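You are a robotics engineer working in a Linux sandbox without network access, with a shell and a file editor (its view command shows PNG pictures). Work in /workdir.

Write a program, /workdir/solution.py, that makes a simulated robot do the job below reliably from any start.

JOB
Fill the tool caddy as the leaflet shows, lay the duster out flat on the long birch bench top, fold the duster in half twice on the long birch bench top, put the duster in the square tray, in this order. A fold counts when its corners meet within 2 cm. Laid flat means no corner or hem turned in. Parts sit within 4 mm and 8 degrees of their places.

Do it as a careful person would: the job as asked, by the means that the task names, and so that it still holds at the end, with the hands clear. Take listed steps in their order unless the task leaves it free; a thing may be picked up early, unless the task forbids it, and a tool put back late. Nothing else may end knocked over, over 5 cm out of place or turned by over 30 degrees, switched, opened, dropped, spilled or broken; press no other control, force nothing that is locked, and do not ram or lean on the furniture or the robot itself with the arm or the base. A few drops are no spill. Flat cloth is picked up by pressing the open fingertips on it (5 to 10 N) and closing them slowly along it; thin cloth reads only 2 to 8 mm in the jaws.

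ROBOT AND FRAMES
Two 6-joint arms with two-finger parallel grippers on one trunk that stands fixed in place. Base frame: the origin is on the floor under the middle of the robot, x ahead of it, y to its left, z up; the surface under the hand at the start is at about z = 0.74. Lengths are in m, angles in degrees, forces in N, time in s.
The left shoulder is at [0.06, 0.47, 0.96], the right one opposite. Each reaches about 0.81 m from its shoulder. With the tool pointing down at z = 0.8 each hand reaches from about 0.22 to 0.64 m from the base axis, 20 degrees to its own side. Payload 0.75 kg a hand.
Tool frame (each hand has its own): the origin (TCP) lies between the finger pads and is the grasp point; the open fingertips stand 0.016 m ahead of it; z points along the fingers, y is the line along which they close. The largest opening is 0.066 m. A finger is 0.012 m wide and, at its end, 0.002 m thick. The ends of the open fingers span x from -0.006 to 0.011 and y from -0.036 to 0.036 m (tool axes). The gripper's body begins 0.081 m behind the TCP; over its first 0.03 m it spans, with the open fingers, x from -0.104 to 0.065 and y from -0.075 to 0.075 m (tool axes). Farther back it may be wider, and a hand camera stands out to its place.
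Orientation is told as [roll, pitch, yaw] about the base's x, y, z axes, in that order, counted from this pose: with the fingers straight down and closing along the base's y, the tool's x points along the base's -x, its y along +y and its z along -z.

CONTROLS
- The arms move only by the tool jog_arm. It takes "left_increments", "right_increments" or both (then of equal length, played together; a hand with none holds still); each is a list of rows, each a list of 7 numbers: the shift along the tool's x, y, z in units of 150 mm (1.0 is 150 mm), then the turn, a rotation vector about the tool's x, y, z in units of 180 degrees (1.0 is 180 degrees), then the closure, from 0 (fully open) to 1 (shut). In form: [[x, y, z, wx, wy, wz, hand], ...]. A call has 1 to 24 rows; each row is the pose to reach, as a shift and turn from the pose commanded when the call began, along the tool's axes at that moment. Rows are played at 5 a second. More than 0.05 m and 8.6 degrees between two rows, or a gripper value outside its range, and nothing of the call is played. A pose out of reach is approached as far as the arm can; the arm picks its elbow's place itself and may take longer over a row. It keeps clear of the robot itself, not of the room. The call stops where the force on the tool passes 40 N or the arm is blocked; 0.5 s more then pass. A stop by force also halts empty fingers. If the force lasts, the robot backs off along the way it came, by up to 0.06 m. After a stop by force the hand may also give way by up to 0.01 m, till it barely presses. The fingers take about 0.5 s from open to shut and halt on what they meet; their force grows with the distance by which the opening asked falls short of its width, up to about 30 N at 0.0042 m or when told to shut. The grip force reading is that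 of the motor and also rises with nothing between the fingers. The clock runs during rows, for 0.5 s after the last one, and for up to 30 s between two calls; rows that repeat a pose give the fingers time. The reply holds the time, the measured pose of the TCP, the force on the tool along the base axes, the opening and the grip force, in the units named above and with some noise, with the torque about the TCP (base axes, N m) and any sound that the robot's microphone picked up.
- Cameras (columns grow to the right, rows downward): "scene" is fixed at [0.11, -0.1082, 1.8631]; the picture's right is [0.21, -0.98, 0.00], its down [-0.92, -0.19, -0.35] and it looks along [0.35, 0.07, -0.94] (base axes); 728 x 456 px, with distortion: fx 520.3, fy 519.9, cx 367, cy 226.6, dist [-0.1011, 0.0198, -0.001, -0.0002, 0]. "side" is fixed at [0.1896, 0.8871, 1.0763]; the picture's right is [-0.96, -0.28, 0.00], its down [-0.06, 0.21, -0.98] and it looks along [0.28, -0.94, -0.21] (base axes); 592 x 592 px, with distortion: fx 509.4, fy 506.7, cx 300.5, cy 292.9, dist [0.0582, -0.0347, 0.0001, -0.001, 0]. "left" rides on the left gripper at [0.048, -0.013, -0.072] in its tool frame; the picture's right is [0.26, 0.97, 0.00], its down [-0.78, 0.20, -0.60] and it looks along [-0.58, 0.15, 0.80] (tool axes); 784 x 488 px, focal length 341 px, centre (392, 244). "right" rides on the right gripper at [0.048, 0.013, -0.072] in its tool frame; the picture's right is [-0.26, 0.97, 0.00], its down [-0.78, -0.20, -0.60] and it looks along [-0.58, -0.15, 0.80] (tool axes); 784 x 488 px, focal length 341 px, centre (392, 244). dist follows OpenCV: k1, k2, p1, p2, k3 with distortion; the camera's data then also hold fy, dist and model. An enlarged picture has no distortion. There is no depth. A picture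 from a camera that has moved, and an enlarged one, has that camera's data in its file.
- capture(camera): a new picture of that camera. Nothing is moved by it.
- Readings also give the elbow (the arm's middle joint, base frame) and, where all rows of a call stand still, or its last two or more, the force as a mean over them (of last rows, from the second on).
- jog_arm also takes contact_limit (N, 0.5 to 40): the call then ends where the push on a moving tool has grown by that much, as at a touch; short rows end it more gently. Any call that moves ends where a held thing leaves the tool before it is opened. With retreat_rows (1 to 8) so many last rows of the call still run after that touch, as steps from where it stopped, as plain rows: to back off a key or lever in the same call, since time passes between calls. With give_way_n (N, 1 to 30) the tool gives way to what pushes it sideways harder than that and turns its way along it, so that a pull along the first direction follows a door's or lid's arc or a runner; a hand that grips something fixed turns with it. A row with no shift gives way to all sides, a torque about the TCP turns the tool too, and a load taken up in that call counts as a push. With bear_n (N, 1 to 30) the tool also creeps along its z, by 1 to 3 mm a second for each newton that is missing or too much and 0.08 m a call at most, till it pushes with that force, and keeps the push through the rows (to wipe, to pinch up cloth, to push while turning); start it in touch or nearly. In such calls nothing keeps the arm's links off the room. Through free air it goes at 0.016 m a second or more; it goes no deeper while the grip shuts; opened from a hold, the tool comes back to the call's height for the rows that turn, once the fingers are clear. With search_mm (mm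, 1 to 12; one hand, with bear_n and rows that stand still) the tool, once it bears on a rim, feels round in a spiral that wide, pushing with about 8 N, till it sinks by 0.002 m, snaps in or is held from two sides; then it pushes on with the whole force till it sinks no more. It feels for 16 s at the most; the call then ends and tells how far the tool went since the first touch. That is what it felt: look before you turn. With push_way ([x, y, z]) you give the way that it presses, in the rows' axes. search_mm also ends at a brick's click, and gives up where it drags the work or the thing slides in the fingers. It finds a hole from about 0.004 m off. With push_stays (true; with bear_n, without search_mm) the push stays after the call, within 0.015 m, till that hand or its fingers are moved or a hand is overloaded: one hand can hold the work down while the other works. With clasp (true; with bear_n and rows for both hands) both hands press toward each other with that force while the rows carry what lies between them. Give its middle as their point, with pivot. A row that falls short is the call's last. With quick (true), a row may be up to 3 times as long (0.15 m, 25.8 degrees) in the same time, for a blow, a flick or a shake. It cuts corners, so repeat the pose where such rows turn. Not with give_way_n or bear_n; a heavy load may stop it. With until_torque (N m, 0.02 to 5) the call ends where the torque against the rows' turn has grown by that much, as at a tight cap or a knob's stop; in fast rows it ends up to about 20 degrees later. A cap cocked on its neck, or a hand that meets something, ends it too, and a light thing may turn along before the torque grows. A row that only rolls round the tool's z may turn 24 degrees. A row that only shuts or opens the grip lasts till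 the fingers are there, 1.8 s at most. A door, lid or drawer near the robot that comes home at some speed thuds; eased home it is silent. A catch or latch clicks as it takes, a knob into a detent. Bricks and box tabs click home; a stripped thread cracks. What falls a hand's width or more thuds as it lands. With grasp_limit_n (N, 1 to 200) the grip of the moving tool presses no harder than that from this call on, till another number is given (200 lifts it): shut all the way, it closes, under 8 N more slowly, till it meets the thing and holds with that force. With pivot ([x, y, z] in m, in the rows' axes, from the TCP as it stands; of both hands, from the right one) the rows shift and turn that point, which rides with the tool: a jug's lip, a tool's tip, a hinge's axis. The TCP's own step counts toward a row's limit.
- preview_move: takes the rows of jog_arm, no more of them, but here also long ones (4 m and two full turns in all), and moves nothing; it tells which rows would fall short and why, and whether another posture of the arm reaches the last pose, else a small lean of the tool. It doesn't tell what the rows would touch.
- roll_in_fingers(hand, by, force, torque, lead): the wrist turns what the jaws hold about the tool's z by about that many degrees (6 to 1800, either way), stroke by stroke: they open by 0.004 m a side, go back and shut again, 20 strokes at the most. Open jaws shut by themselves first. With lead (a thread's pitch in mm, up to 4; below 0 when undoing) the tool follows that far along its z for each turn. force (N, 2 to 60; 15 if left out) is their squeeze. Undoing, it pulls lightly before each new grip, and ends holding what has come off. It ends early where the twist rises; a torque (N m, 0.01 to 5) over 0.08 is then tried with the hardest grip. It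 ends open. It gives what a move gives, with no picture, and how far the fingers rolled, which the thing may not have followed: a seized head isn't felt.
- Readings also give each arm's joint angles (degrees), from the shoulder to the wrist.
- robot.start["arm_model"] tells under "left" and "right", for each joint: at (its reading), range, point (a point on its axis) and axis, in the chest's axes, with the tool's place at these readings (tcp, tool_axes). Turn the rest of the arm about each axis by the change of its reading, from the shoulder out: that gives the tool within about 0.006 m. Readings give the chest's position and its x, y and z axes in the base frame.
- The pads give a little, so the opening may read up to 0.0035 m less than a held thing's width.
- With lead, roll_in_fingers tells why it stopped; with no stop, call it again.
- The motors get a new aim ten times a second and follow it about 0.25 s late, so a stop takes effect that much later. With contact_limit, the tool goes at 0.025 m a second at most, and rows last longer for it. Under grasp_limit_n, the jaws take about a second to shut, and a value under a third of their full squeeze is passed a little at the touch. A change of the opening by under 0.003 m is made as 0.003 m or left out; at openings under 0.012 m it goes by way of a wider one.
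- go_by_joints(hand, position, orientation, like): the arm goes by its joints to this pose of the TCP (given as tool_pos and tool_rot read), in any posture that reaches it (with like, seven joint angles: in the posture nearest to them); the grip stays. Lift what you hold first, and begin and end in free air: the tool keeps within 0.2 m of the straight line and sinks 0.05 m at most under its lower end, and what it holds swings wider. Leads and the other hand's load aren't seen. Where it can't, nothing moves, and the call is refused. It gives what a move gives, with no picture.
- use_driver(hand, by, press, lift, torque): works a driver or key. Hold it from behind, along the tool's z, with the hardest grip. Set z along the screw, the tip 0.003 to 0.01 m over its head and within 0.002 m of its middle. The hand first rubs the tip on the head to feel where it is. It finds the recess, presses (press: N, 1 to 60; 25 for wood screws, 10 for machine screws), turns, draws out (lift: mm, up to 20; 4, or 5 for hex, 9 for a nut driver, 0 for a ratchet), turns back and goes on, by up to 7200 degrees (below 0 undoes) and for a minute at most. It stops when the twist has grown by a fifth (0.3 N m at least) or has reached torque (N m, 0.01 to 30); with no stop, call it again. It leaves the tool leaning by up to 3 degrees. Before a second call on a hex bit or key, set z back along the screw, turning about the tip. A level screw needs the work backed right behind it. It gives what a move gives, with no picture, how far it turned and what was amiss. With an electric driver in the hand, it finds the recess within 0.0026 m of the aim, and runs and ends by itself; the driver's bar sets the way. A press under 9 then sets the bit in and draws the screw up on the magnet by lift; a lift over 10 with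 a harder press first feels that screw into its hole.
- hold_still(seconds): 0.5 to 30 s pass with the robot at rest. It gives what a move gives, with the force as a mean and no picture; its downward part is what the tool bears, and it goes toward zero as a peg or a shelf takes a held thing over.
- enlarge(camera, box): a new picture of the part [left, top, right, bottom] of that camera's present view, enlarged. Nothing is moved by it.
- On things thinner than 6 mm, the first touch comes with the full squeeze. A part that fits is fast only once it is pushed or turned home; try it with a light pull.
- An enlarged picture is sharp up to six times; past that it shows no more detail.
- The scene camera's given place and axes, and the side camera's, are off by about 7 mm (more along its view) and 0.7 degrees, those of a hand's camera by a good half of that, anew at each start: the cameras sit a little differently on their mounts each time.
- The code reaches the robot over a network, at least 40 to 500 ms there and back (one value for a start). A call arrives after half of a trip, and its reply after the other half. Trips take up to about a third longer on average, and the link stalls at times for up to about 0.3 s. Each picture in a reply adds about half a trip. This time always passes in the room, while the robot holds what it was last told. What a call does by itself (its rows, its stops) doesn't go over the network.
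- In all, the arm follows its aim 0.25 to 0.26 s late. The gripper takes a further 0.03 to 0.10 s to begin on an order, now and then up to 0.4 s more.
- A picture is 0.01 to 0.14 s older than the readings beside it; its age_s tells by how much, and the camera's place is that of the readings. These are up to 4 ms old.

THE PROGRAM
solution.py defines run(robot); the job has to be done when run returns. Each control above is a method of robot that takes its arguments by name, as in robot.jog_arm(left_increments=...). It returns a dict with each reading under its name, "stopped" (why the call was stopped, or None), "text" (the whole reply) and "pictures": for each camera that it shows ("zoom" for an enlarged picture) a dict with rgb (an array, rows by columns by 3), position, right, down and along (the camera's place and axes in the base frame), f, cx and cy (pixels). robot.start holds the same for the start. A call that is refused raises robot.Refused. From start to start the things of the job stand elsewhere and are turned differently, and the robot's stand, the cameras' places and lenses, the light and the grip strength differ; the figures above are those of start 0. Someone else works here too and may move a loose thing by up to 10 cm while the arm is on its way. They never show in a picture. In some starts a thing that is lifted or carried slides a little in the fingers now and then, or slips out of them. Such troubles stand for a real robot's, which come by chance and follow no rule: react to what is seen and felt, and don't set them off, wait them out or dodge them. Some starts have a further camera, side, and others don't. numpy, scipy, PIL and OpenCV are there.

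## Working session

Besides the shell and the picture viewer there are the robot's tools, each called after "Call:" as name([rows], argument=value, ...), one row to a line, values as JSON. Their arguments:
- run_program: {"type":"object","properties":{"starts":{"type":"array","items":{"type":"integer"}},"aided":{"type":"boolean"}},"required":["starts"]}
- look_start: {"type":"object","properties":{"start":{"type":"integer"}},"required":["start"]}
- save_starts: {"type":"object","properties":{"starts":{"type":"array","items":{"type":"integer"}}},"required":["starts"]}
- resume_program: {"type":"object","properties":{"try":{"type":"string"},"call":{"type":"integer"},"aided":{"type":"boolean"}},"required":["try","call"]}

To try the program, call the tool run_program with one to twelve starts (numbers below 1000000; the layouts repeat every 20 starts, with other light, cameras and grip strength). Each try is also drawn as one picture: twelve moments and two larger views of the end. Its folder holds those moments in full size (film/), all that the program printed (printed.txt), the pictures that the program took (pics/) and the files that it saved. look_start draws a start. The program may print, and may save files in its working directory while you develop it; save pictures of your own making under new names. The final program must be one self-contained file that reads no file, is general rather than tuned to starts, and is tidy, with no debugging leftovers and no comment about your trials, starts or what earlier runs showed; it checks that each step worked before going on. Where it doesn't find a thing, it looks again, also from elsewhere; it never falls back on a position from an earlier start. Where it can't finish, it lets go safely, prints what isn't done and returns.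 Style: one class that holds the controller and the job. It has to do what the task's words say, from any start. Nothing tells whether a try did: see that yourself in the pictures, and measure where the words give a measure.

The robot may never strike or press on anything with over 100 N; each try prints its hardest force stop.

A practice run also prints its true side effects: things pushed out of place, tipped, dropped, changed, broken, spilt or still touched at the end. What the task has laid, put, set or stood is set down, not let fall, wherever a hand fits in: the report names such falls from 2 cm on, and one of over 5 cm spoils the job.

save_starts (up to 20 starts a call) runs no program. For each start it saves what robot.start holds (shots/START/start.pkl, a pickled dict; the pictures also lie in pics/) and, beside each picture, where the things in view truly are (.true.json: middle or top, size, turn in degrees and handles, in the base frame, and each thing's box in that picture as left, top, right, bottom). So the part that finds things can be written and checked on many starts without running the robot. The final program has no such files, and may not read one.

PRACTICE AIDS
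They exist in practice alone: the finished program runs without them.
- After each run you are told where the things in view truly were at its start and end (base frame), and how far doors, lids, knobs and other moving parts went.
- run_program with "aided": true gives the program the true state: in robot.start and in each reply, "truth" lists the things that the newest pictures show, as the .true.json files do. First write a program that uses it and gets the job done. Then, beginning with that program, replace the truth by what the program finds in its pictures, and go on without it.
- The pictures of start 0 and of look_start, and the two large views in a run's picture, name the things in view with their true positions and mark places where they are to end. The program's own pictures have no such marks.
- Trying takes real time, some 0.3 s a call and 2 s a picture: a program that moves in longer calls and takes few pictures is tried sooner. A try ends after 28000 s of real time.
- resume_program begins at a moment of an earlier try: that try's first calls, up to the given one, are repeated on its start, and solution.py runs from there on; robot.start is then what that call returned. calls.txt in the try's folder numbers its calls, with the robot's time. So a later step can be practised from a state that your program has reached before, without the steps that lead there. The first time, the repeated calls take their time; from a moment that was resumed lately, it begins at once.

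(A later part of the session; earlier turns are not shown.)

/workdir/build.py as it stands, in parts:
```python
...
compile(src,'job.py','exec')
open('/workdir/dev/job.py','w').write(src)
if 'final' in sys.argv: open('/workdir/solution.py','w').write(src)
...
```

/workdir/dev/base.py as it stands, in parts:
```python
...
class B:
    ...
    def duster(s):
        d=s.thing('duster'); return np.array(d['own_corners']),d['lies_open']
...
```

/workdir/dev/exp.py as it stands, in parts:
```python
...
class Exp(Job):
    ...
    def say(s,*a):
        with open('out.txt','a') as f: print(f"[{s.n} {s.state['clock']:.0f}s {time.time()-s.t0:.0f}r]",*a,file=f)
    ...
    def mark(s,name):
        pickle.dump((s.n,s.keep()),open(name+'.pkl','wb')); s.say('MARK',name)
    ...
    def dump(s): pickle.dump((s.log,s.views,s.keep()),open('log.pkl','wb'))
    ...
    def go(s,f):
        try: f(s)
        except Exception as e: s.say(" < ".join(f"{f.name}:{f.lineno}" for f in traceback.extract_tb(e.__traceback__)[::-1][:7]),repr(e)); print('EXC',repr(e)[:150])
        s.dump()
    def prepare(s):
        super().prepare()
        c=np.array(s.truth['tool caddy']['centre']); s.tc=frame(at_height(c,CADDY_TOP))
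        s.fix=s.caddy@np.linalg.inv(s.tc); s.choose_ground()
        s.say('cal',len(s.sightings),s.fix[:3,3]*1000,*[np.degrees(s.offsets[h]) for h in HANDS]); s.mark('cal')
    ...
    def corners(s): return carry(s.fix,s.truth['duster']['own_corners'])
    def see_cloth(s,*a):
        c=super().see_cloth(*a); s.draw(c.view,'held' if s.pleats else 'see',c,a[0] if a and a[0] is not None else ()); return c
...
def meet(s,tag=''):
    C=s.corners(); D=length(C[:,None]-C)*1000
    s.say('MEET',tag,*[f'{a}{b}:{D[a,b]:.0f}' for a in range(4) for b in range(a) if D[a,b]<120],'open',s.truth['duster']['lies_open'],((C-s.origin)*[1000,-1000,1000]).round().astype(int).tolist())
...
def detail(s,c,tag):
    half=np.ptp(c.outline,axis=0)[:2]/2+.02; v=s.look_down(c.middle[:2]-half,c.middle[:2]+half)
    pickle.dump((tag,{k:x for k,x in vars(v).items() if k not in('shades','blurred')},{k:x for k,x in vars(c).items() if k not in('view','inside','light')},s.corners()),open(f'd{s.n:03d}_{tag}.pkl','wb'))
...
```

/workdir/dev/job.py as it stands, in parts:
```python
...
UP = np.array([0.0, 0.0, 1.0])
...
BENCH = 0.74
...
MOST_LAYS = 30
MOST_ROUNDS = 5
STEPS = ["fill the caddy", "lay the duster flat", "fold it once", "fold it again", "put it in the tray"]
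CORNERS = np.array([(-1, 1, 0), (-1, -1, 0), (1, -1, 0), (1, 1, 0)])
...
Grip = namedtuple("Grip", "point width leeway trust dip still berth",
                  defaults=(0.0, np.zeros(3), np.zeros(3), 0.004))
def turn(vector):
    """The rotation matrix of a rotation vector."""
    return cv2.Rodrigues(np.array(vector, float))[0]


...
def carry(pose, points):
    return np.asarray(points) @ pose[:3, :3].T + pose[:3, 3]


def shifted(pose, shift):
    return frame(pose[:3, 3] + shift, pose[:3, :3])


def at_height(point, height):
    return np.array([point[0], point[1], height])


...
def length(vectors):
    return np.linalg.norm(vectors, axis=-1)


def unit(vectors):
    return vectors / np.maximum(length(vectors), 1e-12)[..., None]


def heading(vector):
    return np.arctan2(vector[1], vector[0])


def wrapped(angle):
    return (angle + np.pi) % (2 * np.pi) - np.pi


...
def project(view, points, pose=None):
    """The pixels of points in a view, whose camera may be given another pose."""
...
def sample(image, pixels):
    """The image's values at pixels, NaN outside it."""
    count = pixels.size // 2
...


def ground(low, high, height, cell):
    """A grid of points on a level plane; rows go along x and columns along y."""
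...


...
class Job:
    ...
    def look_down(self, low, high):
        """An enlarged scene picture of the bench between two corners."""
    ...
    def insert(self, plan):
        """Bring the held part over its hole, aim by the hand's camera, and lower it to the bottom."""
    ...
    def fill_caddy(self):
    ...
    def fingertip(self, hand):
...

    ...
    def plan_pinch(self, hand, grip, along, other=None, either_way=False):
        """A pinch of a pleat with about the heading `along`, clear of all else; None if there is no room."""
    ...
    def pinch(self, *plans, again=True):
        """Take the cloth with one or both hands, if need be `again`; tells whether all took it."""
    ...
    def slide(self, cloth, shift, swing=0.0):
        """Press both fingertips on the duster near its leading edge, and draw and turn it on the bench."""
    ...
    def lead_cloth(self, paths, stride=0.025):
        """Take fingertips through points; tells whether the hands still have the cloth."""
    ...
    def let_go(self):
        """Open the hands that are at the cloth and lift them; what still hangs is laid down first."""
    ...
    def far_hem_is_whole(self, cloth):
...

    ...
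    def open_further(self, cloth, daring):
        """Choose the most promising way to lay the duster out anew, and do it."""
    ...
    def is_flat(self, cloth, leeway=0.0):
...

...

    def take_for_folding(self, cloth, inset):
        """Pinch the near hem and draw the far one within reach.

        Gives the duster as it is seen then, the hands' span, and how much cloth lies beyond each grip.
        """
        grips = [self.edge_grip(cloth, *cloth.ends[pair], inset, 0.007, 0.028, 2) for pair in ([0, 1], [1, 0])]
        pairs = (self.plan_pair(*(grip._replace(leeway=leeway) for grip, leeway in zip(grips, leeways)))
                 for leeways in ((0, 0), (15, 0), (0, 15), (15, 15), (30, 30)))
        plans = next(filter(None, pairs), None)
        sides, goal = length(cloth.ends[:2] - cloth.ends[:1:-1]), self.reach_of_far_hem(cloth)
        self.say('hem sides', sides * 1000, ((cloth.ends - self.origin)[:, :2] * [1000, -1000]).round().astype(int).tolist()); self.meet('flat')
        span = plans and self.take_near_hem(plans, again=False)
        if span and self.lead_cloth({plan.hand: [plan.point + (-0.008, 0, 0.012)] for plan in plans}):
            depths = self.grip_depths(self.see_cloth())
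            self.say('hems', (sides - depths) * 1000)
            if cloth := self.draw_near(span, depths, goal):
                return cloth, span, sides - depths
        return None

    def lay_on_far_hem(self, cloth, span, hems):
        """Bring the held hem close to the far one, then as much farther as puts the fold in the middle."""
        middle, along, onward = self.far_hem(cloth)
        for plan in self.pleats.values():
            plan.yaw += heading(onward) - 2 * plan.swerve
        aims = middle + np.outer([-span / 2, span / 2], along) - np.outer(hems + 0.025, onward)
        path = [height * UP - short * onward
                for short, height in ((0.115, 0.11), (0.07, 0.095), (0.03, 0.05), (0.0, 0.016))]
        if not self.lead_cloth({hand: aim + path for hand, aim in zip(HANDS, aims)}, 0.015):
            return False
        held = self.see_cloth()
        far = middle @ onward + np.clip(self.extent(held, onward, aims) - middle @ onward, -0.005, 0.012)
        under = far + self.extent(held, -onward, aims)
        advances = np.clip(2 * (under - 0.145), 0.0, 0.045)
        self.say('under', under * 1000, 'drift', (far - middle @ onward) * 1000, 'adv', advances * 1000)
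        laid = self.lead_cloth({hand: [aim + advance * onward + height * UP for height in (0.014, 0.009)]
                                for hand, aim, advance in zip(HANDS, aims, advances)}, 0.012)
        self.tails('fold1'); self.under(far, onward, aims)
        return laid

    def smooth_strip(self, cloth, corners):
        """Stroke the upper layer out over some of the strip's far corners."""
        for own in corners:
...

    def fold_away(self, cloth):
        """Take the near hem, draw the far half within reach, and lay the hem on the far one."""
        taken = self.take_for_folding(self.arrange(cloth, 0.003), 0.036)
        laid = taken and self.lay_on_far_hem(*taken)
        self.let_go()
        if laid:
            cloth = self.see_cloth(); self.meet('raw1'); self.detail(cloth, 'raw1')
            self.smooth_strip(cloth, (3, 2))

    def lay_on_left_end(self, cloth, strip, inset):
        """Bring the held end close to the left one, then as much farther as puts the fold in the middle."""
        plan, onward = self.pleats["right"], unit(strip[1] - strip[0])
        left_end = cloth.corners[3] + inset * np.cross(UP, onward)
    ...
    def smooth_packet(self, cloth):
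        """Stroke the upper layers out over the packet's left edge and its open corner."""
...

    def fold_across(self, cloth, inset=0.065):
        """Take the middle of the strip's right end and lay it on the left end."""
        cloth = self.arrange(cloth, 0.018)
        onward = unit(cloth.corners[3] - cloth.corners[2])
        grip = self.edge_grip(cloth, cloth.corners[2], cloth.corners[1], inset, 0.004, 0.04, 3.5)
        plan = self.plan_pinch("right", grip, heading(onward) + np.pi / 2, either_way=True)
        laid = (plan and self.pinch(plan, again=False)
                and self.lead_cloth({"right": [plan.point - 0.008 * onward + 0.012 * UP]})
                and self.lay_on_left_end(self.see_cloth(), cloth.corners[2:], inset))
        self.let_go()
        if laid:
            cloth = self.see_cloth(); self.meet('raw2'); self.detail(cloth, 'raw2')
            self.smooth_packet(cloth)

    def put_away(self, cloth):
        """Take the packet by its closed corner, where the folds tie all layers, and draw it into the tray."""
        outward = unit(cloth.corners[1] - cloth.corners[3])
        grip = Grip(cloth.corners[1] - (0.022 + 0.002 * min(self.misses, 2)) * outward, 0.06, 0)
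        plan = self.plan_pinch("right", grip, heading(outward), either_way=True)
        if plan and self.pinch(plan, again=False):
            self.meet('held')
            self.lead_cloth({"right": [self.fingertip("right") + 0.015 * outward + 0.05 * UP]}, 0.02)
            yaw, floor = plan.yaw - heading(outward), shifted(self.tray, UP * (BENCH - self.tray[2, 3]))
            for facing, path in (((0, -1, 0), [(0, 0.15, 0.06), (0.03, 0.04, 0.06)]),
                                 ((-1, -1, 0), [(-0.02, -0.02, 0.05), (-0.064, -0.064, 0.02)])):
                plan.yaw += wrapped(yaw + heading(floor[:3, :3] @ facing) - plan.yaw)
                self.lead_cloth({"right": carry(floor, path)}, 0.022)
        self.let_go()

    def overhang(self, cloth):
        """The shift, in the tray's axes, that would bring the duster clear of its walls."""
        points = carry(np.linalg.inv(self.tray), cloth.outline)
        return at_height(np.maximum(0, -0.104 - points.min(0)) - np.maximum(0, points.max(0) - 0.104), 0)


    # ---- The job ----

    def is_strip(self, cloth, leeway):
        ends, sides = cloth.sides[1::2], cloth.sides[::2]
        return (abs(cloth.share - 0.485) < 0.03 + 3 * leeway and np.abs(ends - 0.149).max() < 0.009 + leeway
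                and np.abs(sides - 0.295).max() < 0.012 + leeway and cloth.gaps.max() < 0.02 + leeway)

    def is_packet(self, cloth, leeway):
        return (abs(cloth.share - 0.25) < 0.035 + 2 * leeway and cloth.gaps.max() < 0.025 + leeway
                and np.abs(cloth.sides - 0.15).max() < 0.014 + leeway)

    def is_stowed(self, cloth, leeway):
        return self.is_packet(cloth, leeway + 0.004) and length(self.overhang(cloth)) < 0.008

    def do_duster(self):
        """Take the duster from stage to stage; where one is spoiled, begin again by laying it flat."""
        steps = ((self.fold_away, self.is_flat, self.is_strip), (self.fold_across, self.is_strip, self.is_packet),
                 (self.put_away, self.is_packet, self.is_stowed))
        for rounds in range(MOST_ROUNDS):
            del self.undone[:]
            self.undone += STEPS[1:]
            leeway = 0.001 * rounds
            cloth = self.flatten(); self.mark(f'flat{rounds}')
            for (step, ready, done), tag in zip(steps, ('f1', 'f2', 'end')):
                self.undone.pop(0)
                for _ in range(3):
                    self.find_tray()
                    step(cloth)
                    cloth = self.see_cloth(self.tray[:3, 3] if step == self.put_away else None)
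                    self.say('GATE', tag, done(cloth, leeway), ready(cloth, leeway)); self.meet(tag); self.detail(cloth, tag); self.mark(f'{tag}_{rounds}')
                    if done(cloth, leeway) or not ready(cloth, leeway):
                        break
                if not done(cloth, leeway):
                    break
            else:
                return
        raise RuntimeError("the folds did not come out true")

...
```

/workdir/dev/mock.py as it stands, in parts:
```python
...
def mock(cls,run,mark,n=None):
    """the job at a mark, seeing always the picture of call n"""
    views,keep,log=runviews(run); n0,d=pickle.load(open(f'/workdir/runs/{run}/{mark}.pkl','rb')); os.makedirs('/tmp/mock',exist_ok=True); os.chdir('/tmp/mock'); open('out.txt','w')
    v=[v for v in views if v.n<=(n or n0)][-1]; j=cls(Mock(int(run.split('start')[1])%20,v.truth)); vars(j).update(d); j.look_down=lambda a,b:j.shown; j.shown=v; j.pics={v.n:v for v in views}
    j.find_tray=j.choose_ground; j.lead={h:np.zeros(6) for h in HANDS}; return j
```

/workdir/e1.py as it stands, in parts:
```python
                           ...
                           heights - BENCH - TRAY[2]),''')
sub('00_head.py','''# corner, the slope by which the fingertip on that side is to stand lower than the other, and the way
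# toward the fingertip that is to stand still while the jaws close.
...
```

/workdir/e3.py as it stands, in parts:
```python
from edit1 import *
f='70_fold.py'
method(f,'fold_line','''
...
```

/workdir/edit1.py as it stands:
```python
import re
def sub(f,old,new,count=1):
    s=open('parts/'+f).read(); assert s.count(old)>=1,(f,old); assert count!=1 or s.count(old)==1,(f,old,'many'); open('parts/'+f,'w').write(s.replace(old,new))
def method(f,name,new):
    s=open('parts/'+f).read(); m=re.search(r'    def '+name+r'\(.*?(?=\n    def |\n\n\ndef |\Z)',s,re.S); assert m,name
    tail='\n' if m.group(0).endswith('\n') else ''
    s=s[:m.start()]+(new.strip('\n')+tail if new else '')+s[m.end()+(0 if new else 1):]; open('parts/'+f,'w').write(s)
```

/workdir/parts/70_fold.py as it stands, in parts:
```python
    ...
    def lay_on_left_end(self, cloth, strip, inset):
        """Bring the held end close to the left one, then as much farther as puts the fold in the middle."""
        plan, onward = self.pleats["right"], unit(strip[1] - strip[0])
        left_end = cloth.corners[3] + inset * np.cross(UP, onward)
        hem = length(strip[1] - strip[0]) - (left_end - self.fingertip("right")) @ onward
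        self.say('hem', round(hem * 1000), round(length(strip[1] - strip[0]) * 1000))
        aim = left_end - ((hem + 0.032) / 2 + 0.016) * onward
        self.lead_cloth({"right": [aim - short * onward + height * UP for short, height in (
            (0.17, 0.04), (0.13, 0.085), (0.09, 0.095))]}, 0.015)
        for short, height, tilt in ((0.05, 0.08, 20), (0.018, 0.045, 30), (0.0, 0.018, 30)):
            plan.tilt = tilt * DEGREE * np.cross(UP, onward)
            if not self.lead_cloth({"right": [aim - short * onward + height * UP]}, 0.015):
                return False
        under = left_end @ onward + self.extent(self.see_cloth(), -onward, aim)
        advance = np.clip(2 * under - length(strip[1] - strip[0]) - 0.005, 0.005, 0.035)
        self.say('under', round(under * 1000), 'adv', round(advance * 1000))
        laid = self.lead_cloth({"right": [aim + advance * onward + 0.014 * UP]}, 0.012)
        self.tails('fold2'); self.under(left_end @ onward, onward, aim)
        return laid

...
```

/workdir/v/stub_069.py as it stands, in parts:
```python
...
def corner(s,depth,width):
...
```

```bash
cd /workdir && cat > e4.py <<'E'
from edit1 import *
f='70_fold.py'
sub(f,"advances = np.clip(2 * (under - 0.145), 0.0, 0.045)","advances = np.clip(0.026 + 1.7 * (under - 0.156), 0.0, 0.042)")
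sub(f,'''            self.smooth_strip(cloth, (3, 2))
''','''            self.smooth_strip(cloth, (3, 2))
            cloth = self.see_cloth(); self.meet('pre1'); self.detail(cloth, 'pre1')
            self.smooth_strip(cloth, [own for own, inset in zip((3, 2), self.hem_insets(cloth, [3, 2]))
                                      if inset > 0.012 or cloth.gaps[own] > 0.009])
''')
sub(f,'''            self.smooth_packet(cloth)
''','''            self.smooth_packet(cloth)
            cloth = self.see_cloth(); self.meet('pre2'); self.detail(cloth, 'pre2')
            if self.hem_insets(cloth, [3])[0] > 0.014 or cloth.gaps[3] > 0.009:
                self.smooth_packet(cloth)
''')
sub(f,'''    def take_for_folding(''','''    def hem_insets(self, cloth, corners):
        """How far inside some of the outline's corners the dark line of an upper layer's edge shows."""
        half = np.ptp(cloth.outline, axis=0)[:2] / 2 + 0.02
        low, high = cloth.middle[:2] - half, cloth.middle[:2] + half
        view, grid = self.look_down(low, high), ground(low, high, BENCH + 0.003, 0.0008)
        light = np.nan_to_num(sample(view.shades, project(view, grid))) @ (1 / 6, -1 / 3, 1)
        xx, xy, yy = (4 * ndimage.gaussian_filter(light, 2, order) for order in ((2, 0), (1, 1), (0, 2)))
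        ridge = (xx + yy) / 2 + np.hypot((xx - yy) / 2, xy)
        lines = grid[(ridge > 0.03) & (ridge > 0.75 * ndimage.maximum_filter(ridge, 5))]
        insets = ((cloth.corners[corners] - lines[:, None]) @ turn(cloth.yaw * UP) * CORNERS[corners])[..., :2]
        return (insets.min(-1) * (insets.max(-1) < 0.04)).max(0, initial=0.0)

    def take_for_folding(''')
method(f,'put_away','''
    def overhang(self, cloth):
        """The shift that would bring the duster clear of the tray's walls."""
        points = carry(np.linalg.inv(self.tray), cloth.outline)
        shift = np.maximum(0, -0.104 - points.min(0)) - np.maximum(0, points.max(0) - 0.104)
        return self.tray[:3, :3] @ at_height(shift, 0)

    def put_away(self, cloth):
        """Take the packet by its closed corner, where the folds tie all layers, and draw it into the tray."""
        if 0 < length(shift := self.overhang(cloth)) < 0.04:
            return self.slide(cloth, shift + 0.015 * unit(shift))
        outward = unit(cloth.corners[1] - cloth.corners[3])
        grip = Grip(cloth.corners[1] - (0.022 + 0.002 * min(self.misses, 2)) * outward, 0.06, 0)
        plan = self.plan_pinch("right", grip, heading(outward), either_way=True)
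        if plan and self.pinch(plan, again=False):
            self.meet('held')
            self.lead_cloth({"right": [self.fingertip("right") + 0.015 * outward + 0.05 * UP]}, 0.02)
            yaw, floor = plan.yaw - heading(outward), shifted(self.tray, UP * (BENCH - self.tray[2, 3]))
            for facing, path in (((0, -1, 0), [(0, 0.15, 0.06), (0.03, 0.04, 0.06)]),
                                 ((-1, -1, 0), [(-0.02, -0.02, 0.05), (-0.064, -0.064, 0.02)])):
                plan.yaw += wrapped(yaw + heading(floor[:3, :3] @ facing) - plan.yaw)
                self.lead_cloth({"right": carry(floor, path)}, 0.022)
        self.let_go()
''')
s=open('parts/'+f).read(); i=s.rindex('\n    def overhang'); open('parts/'+f,'w').write(s[:i])
f='80_work.py'
method(f,'is_strip','''
    def is_strip(self, cloth, leeway):
        """Whether the duster is folded once, with both layers reaching into its far corners."""
        ends, sides = cloth.sides[1::2], cloth.sides[::2]
        self.say('strip', cloth.sides * 1000, cloth.gaps * 1000, self.hem_insets(cloth, [3, 2]) * 1000)
        return (abs(cloth.share - 0.485) < 0.03 + 3 * leeway and np.abs(sides[::-1] - 0.2935).max() < 0.011 + leeway
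                and np.abs(ends - 0.148).max() < 0.0055 + leeway
                and (cloth.gaps < np.array([0.02, 0.02, 0.009, 0.009]) + leeway).all()
                and self.hem_insets(cloth, [3, 2]).max() < 0.012 + 1.5 * leeway)
''')
sub(f,"np.abs(sides[::-1] - 0.2935)","np.abs(sides - 0.2935)")
sub(f,"ends, sides = cloth.sides[1::2], cloth.sides[::2]","ends, sides = cloth.sides[1::2], cloth.sides[::2]")
method(f,'is_packet','''
    def is_packet(self, cloth, leeway):
        """Whether the duster is folded twice, with all layers reaching into its far left corner."""
        self.say('packet', cloth.sides * 1000, cloth.gaps * 1000, self.hem_insets(cloth, [3]) * 1000)
        return (abs(cloth.share - 0.25) < 0.035 + 2 * leeway and np.abs(cloth.sides - 0.1495).max() < 0.0075 + leeway
                and (cloth.gaps < np.array([0.02, 0.025, 0.02, 0.009]) + leeway).all()
                and self.hem_insets(cloth, [3])[0] < 0.014 + 1.5 * leeway)
''')
method(f,'is_stowed','''
    def is_stowed(self, cloth, leeway):
        return length(self.overhang(cloth)) < 0.005 and self.is_packet(cloth, leeway + 0.001)

    def advance(self, cloth, step, ready, done, leeway):
        """Do a step, and again while it leaves the duster as it was; gives the duster if it is done."""
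        for _ in range(4):
            self.find_tray()
            step(cloth)
            cloth = self.see_cloth(self.tray[:3, 3] if step == self.put_away else None)
            self.meet(step.__name__); self.detail(cloth, step.__name__); self.mark(f'g{self.n}')
            if done(cloth, leeway):
                self.say('PASS', step.__name__)
                return cloth
            if not ready(cloth, leeway + 0.003) or step == self.put_away and not self.overhang(cloth).any():
                break
        self.say('FAIL', step.__name__)
        if cloth.share < 0.33:  # Of a packet's corners, only the open one is a corner of the duster.
            self.released = [Record(point=corner, trust=0.0) for corner in cloth.corners[:3]]
        return None
''')
method(f,'do_duster','''
    def do_duster(self):
        """Take the duster from stage to stage; where one is spoiled, begin again by laying it flat."""
        stages = ((self.fold_away, self.is_flat, self.is_strip), (self.fold_across, self.is_strip, self.is_packet),
                  (self.put_away, self.is_packet, self.is_stowed))
        for leeway in LEEWAYS:
            self.undone = STEPS[1:]
            cloth = self.flatten(); self.mark(f'flat{self.n}')
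            for stage in stages:
                self.undone = self.undone[1:]
                if not (cloth := self.advance(cloth, *stage, leeway)):
                    break
            else:
                return
        raise RuntimeError("the folds did not come out true")
''')
sub('00_head.py','MOST_ROUNDS = 5\n','LEEWAYS = (0.0, 0.001, 0.002, 0.003, 0.005, 0.008)  # For judging the folds, from round to round.\n')
E
python e4.py && python build.py && cat > solution.py <<'E'
import sys; sys.path.insert(0,'/workdir/dev')
from exp import *
import job
job.LEEWAYS=(.004,)*9
class Late(Exception): pass
class X(Exp):
    def find_tray(s):
        if time.time()-s.t0>3100 and not s.folding: raise Late()
        return super().find_tray()
    folding=False
    def flatten(s):
        s.folding=False; c=super().flatten(); s.folding=time.time()-s.t0<3150; return c
def main(s):
    s.prepare(); s.fill_caddy(); s.mark('caddy')
    while True:
        try: s.do_duster(); s.say('DONE'); s.released=[Record(point=c,trust=0.) for c in s.see_cloth(s.tray[:3,3]).corners[:3]]
        except RuntimeError as e: s.say('TROUBLE',repr(e)); s.let_go()
        except Late: return
        s.dump()
def run(robot): X(robot).go(main)
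E
cat > t12.py <<'E'
import sys; sys.path.insert(0,'/workdir/dev'); sys.path.insert(0,'/workdir')
from mock import *
from solution import X
import job
def out(n=1200): print('\n'.join(l[:150] for l in open('out.txt').read().split('\n') if not any(k in l for k in('MEET','] see','] held','MARK')))[-n:]); open('out.txt','w')
j=mock(X,'070_start100','it417'); j.open_further(j.see_cloth(),0); out()
j=mock(X,'071_start121','flat0'); c=j.see_cloth(); print(j.is_flat(c),j.far_hem_is_whole(c)); j.shown=j.pics[353]; t=j.take_for_folding(c,.036); j.shown=j.pics[355]; j.lay_on_far_hem(*t); j.let_go(); out()
n=[k for k in sorted(j.pics) if k>360]; print(n)
for k in n:
    j.shown=j.pics[k]
    try: c=j.see_cloth()
    except Exception as e: continue
    if .45<c.share<.52 and j.is_strip(c,.004): break
out(300); j.fold_across(c); out()
for k in n[::-1]:
    j.shown=j.pics[k]
    try: c=j.see_cloth()
    except Exception as e: continue
    if .22<c.share<.3 and j.is_packet(c,.004) and length(j.overhang(c))>.05: break
print(j.advance(c,j.put_away,j.is_packet,j.is_stowed,0)); out(500)
j=mock(X,'070_start101','it382',444); job.MOST_LAYS=1
try: j.flatten()
except RuntimeError as e: print(e)
out()
j=mock(X,'071_start128','caddy'); import re
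L=open('/workdir/runs/071_start128/out.txt').read(); n=[int(x) for x in re.findall(r'\[(\d+) \S+ \S+ held',L)]; it=[int(x) for x in re.findall(r'MARK it(\d+)',L)]
j.shown=j.pics[it[3]]; c=j.see_cloth(); j.shown=j.pics[[k for k in n if k>it[1]][0]]; j.open_further(c,0); out()
E
python t12.py
```

```text
1862 lines
[1 7s 0r] FETCH 1.3
[8 36s 0r] pinch left corner 2 25 lean 14/-15 w 1.8
[8 36s 0r] pinch right corner 3 62 lean 2/0 w 1.8
[9 38s 1r] draw [44.6 -1.2] [91.6 52.9]
[10 41s 1r] draw [122.5  43.7] [91.6 52.9]
[11 44s 1r] draw [200.3  88.7] [91.6 52.9]
[12 46s 1r] draw [278.1 133.6] [91.6 52.9]

True True
[1 7s 0r] hem sides [286.7 295.1] [[22, 16], [13, 300], [308, 309], [308, 19]]
[8 36s 0r] pinch left corner 2 38 lean 21/0 w 1.8
[8 36s 0r] pinch right corner 3 37 lean 2/0 w 1.8
[9 37s 1r] hems [155.4 157.7]
[10 38s 1r] draw [-23.7 -17.6] [-47.1 -41. ]
[12 50s 1r] under [143.  149.5] drift [5.9 4.7] adv [ 3.8 14.9]
[13 51s 1r] fold1 l tip [-32.  49.   8.] corner [ 54. -35.  -7.] r tip [-18. 263.   7.] corner [31. 38. -5.]
[13 51s 1r] under2 [143.  149.5]

[361, 375, 376, 392, 393, 410, 411, 430, 431, 448, 449, 450, 451, 452, 458, 466, 467, 476, 477, 478, 479, 480, 492, 493, 494, 495, 496, 508, 509, 529, 530, 541, 542]
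[17 69s 1r] strip [295.8 144.8 293.2 150. ] [3.3 8.7 2.9 4.3] [ 3.7 10.1]

[17 69s 1r] room 31 42 [ 0.  -5.6 -0. ] 1
[22 80s 1r] pinch right corner 3 78 lean 3/-180 w 1.8
[23 80s 1r] hem 8 293
[27 87s 1r] under 293 adv 35
[28 88s 1r] fold2 r tip [83.  6. 11.] corner [-61.   9. -10.]
[28 88s 2r] under2 292.93394780019497
Traceback (most recent call last):
  File "/workdir/t12.py", line 20, in <module>
    print(j.advance(c,j.put_away,j.is_packet,j.is_stowed,0)); out(500)
          ~~~~~~~~~^^^^^^^^^^^^^^^^^^^^^^^^^^^^^^^^^^^^^^^^
  File "/workdir/dev/job.py", line 1820, in advance
    self.meet(step.__name__); self.detail(cloth, step.__name__); self.mark(f'g{self.n}')
                                                                 ~~~~~~~~~^^^^^^^^^^^^^^
  File "/workdir/dev/exp.py", line 35, in mark
    pickle.dump((s.n,s.keep()),open(name+'.pkl','wb')); s.say('MARK',name)
    ~~~~~~~~~~~^^^^^^^^^^^^^^^^^^^^^^^^^^^^^^^^^^^^^^^
AttributeError: Can't get local object 'mock.<locals>.<lambda>'
```

```bash
cd /workdir && cat > e5.py <<'E'
from edit1 import *
f='70_fold.py'
sub(f,"advances = np.clip(0.026 + 1.7 * (under - 0.156), 0.0, 0.042)","advances = np.clip(0.026 + 1.7 * (under - 0.156) * (np.abs(under - 0.15) < 0.035), 0.0, 0.042)")
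sub(f,"advance = np.clip(2 * under - length(strip[1] - strip[0]) - 0.005, 0.005, 0.035)","""spare = 2 * under - length(strip[1] - strip[0]) - 0.025
        advance = np.clip(0.02 + 0.8 * spare * (abs(spare) < 0.045), 0.004, 0.036)""")
s=open('dev/mock.py').read().replace("j.find_tray=j.choose_ground;","j.find_tray=j.choose_ground; j.mark=lambda n:None;"); open('dev/mock.py','w').write(s)
E
python e5.py && python build.py && python t12.py | tail -32
```

```text
1863 lines
[28 88s 2r] under2 292.93394780019497

None
 3 132 lean 0/-180 w 1.8
[50 141s 4r] packet [150.2 152.9 151.4 151.2] [4.9 3.4 4.9 4. ] [9.2]
[55 150s 4r] pinch right corner 3 132 lean 0/-180 w 1.8
[61 164s 4r] packet [150.2 152.9 151.4 151.2] [4.9 3.4 4.9 4. ] [9.2]
[66 173s 4r] pinch right corner 3 132 lean 0/-180 w 1.8
[72 187s 5r] packet [150.2 152.9 151.4 151.2] [4.9 3.4 4.9 4. ] [9.2]
[77 196s 5r] pinch right corner 3 132 lean 0/-180 w 1.8
[83 210s 5r] packet [150.2 152.9 151.4 151.2] [4.9 3.4 4.9 4. ] [9.2]
[83 210s 5r] FAIL put_away

the duster did not come out flat
[1 7s 0r] SLIDE 57
[8 29s 1r] SMOOTH 1 2
[12 40s 1r] SMOOTH 0 3
[17 54s 1r] SMOOTH 1 1
[19 60s 2r] SPREAD 1.8 0.8 0.0
[26 86s 2r] pinch left corner 0 41 lean 35/-30 w 1.8
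[26 86s 2r] pinch right corner 1 31 lean 35/45 w 1.8
[33 108s 2r] hems [96.1 92. ] -1 0.266 True
[34 108s 2r] draw [3.9 8. ] [58.6 63.4]
[35 110s 3r] draw [53.7 61.9] [58.6 63.4]
[36 113s 3r] draw [103.5 115.8] [58.6 63.4]
[37 114s 3r] draw [153.2 169.6] [58.6 63.4]

[1 7s 0r] SPREAD 1.6 0.0 0.9
[8 33s 0r] pinch left corner 2 144 lean 28/-15 w 1.8
[8 33s 0r] pinch right corner 1 149 lean 14/0 w 1.8
[15 55s 1r] hems [285.8 186.7] 22 0.266 False
```

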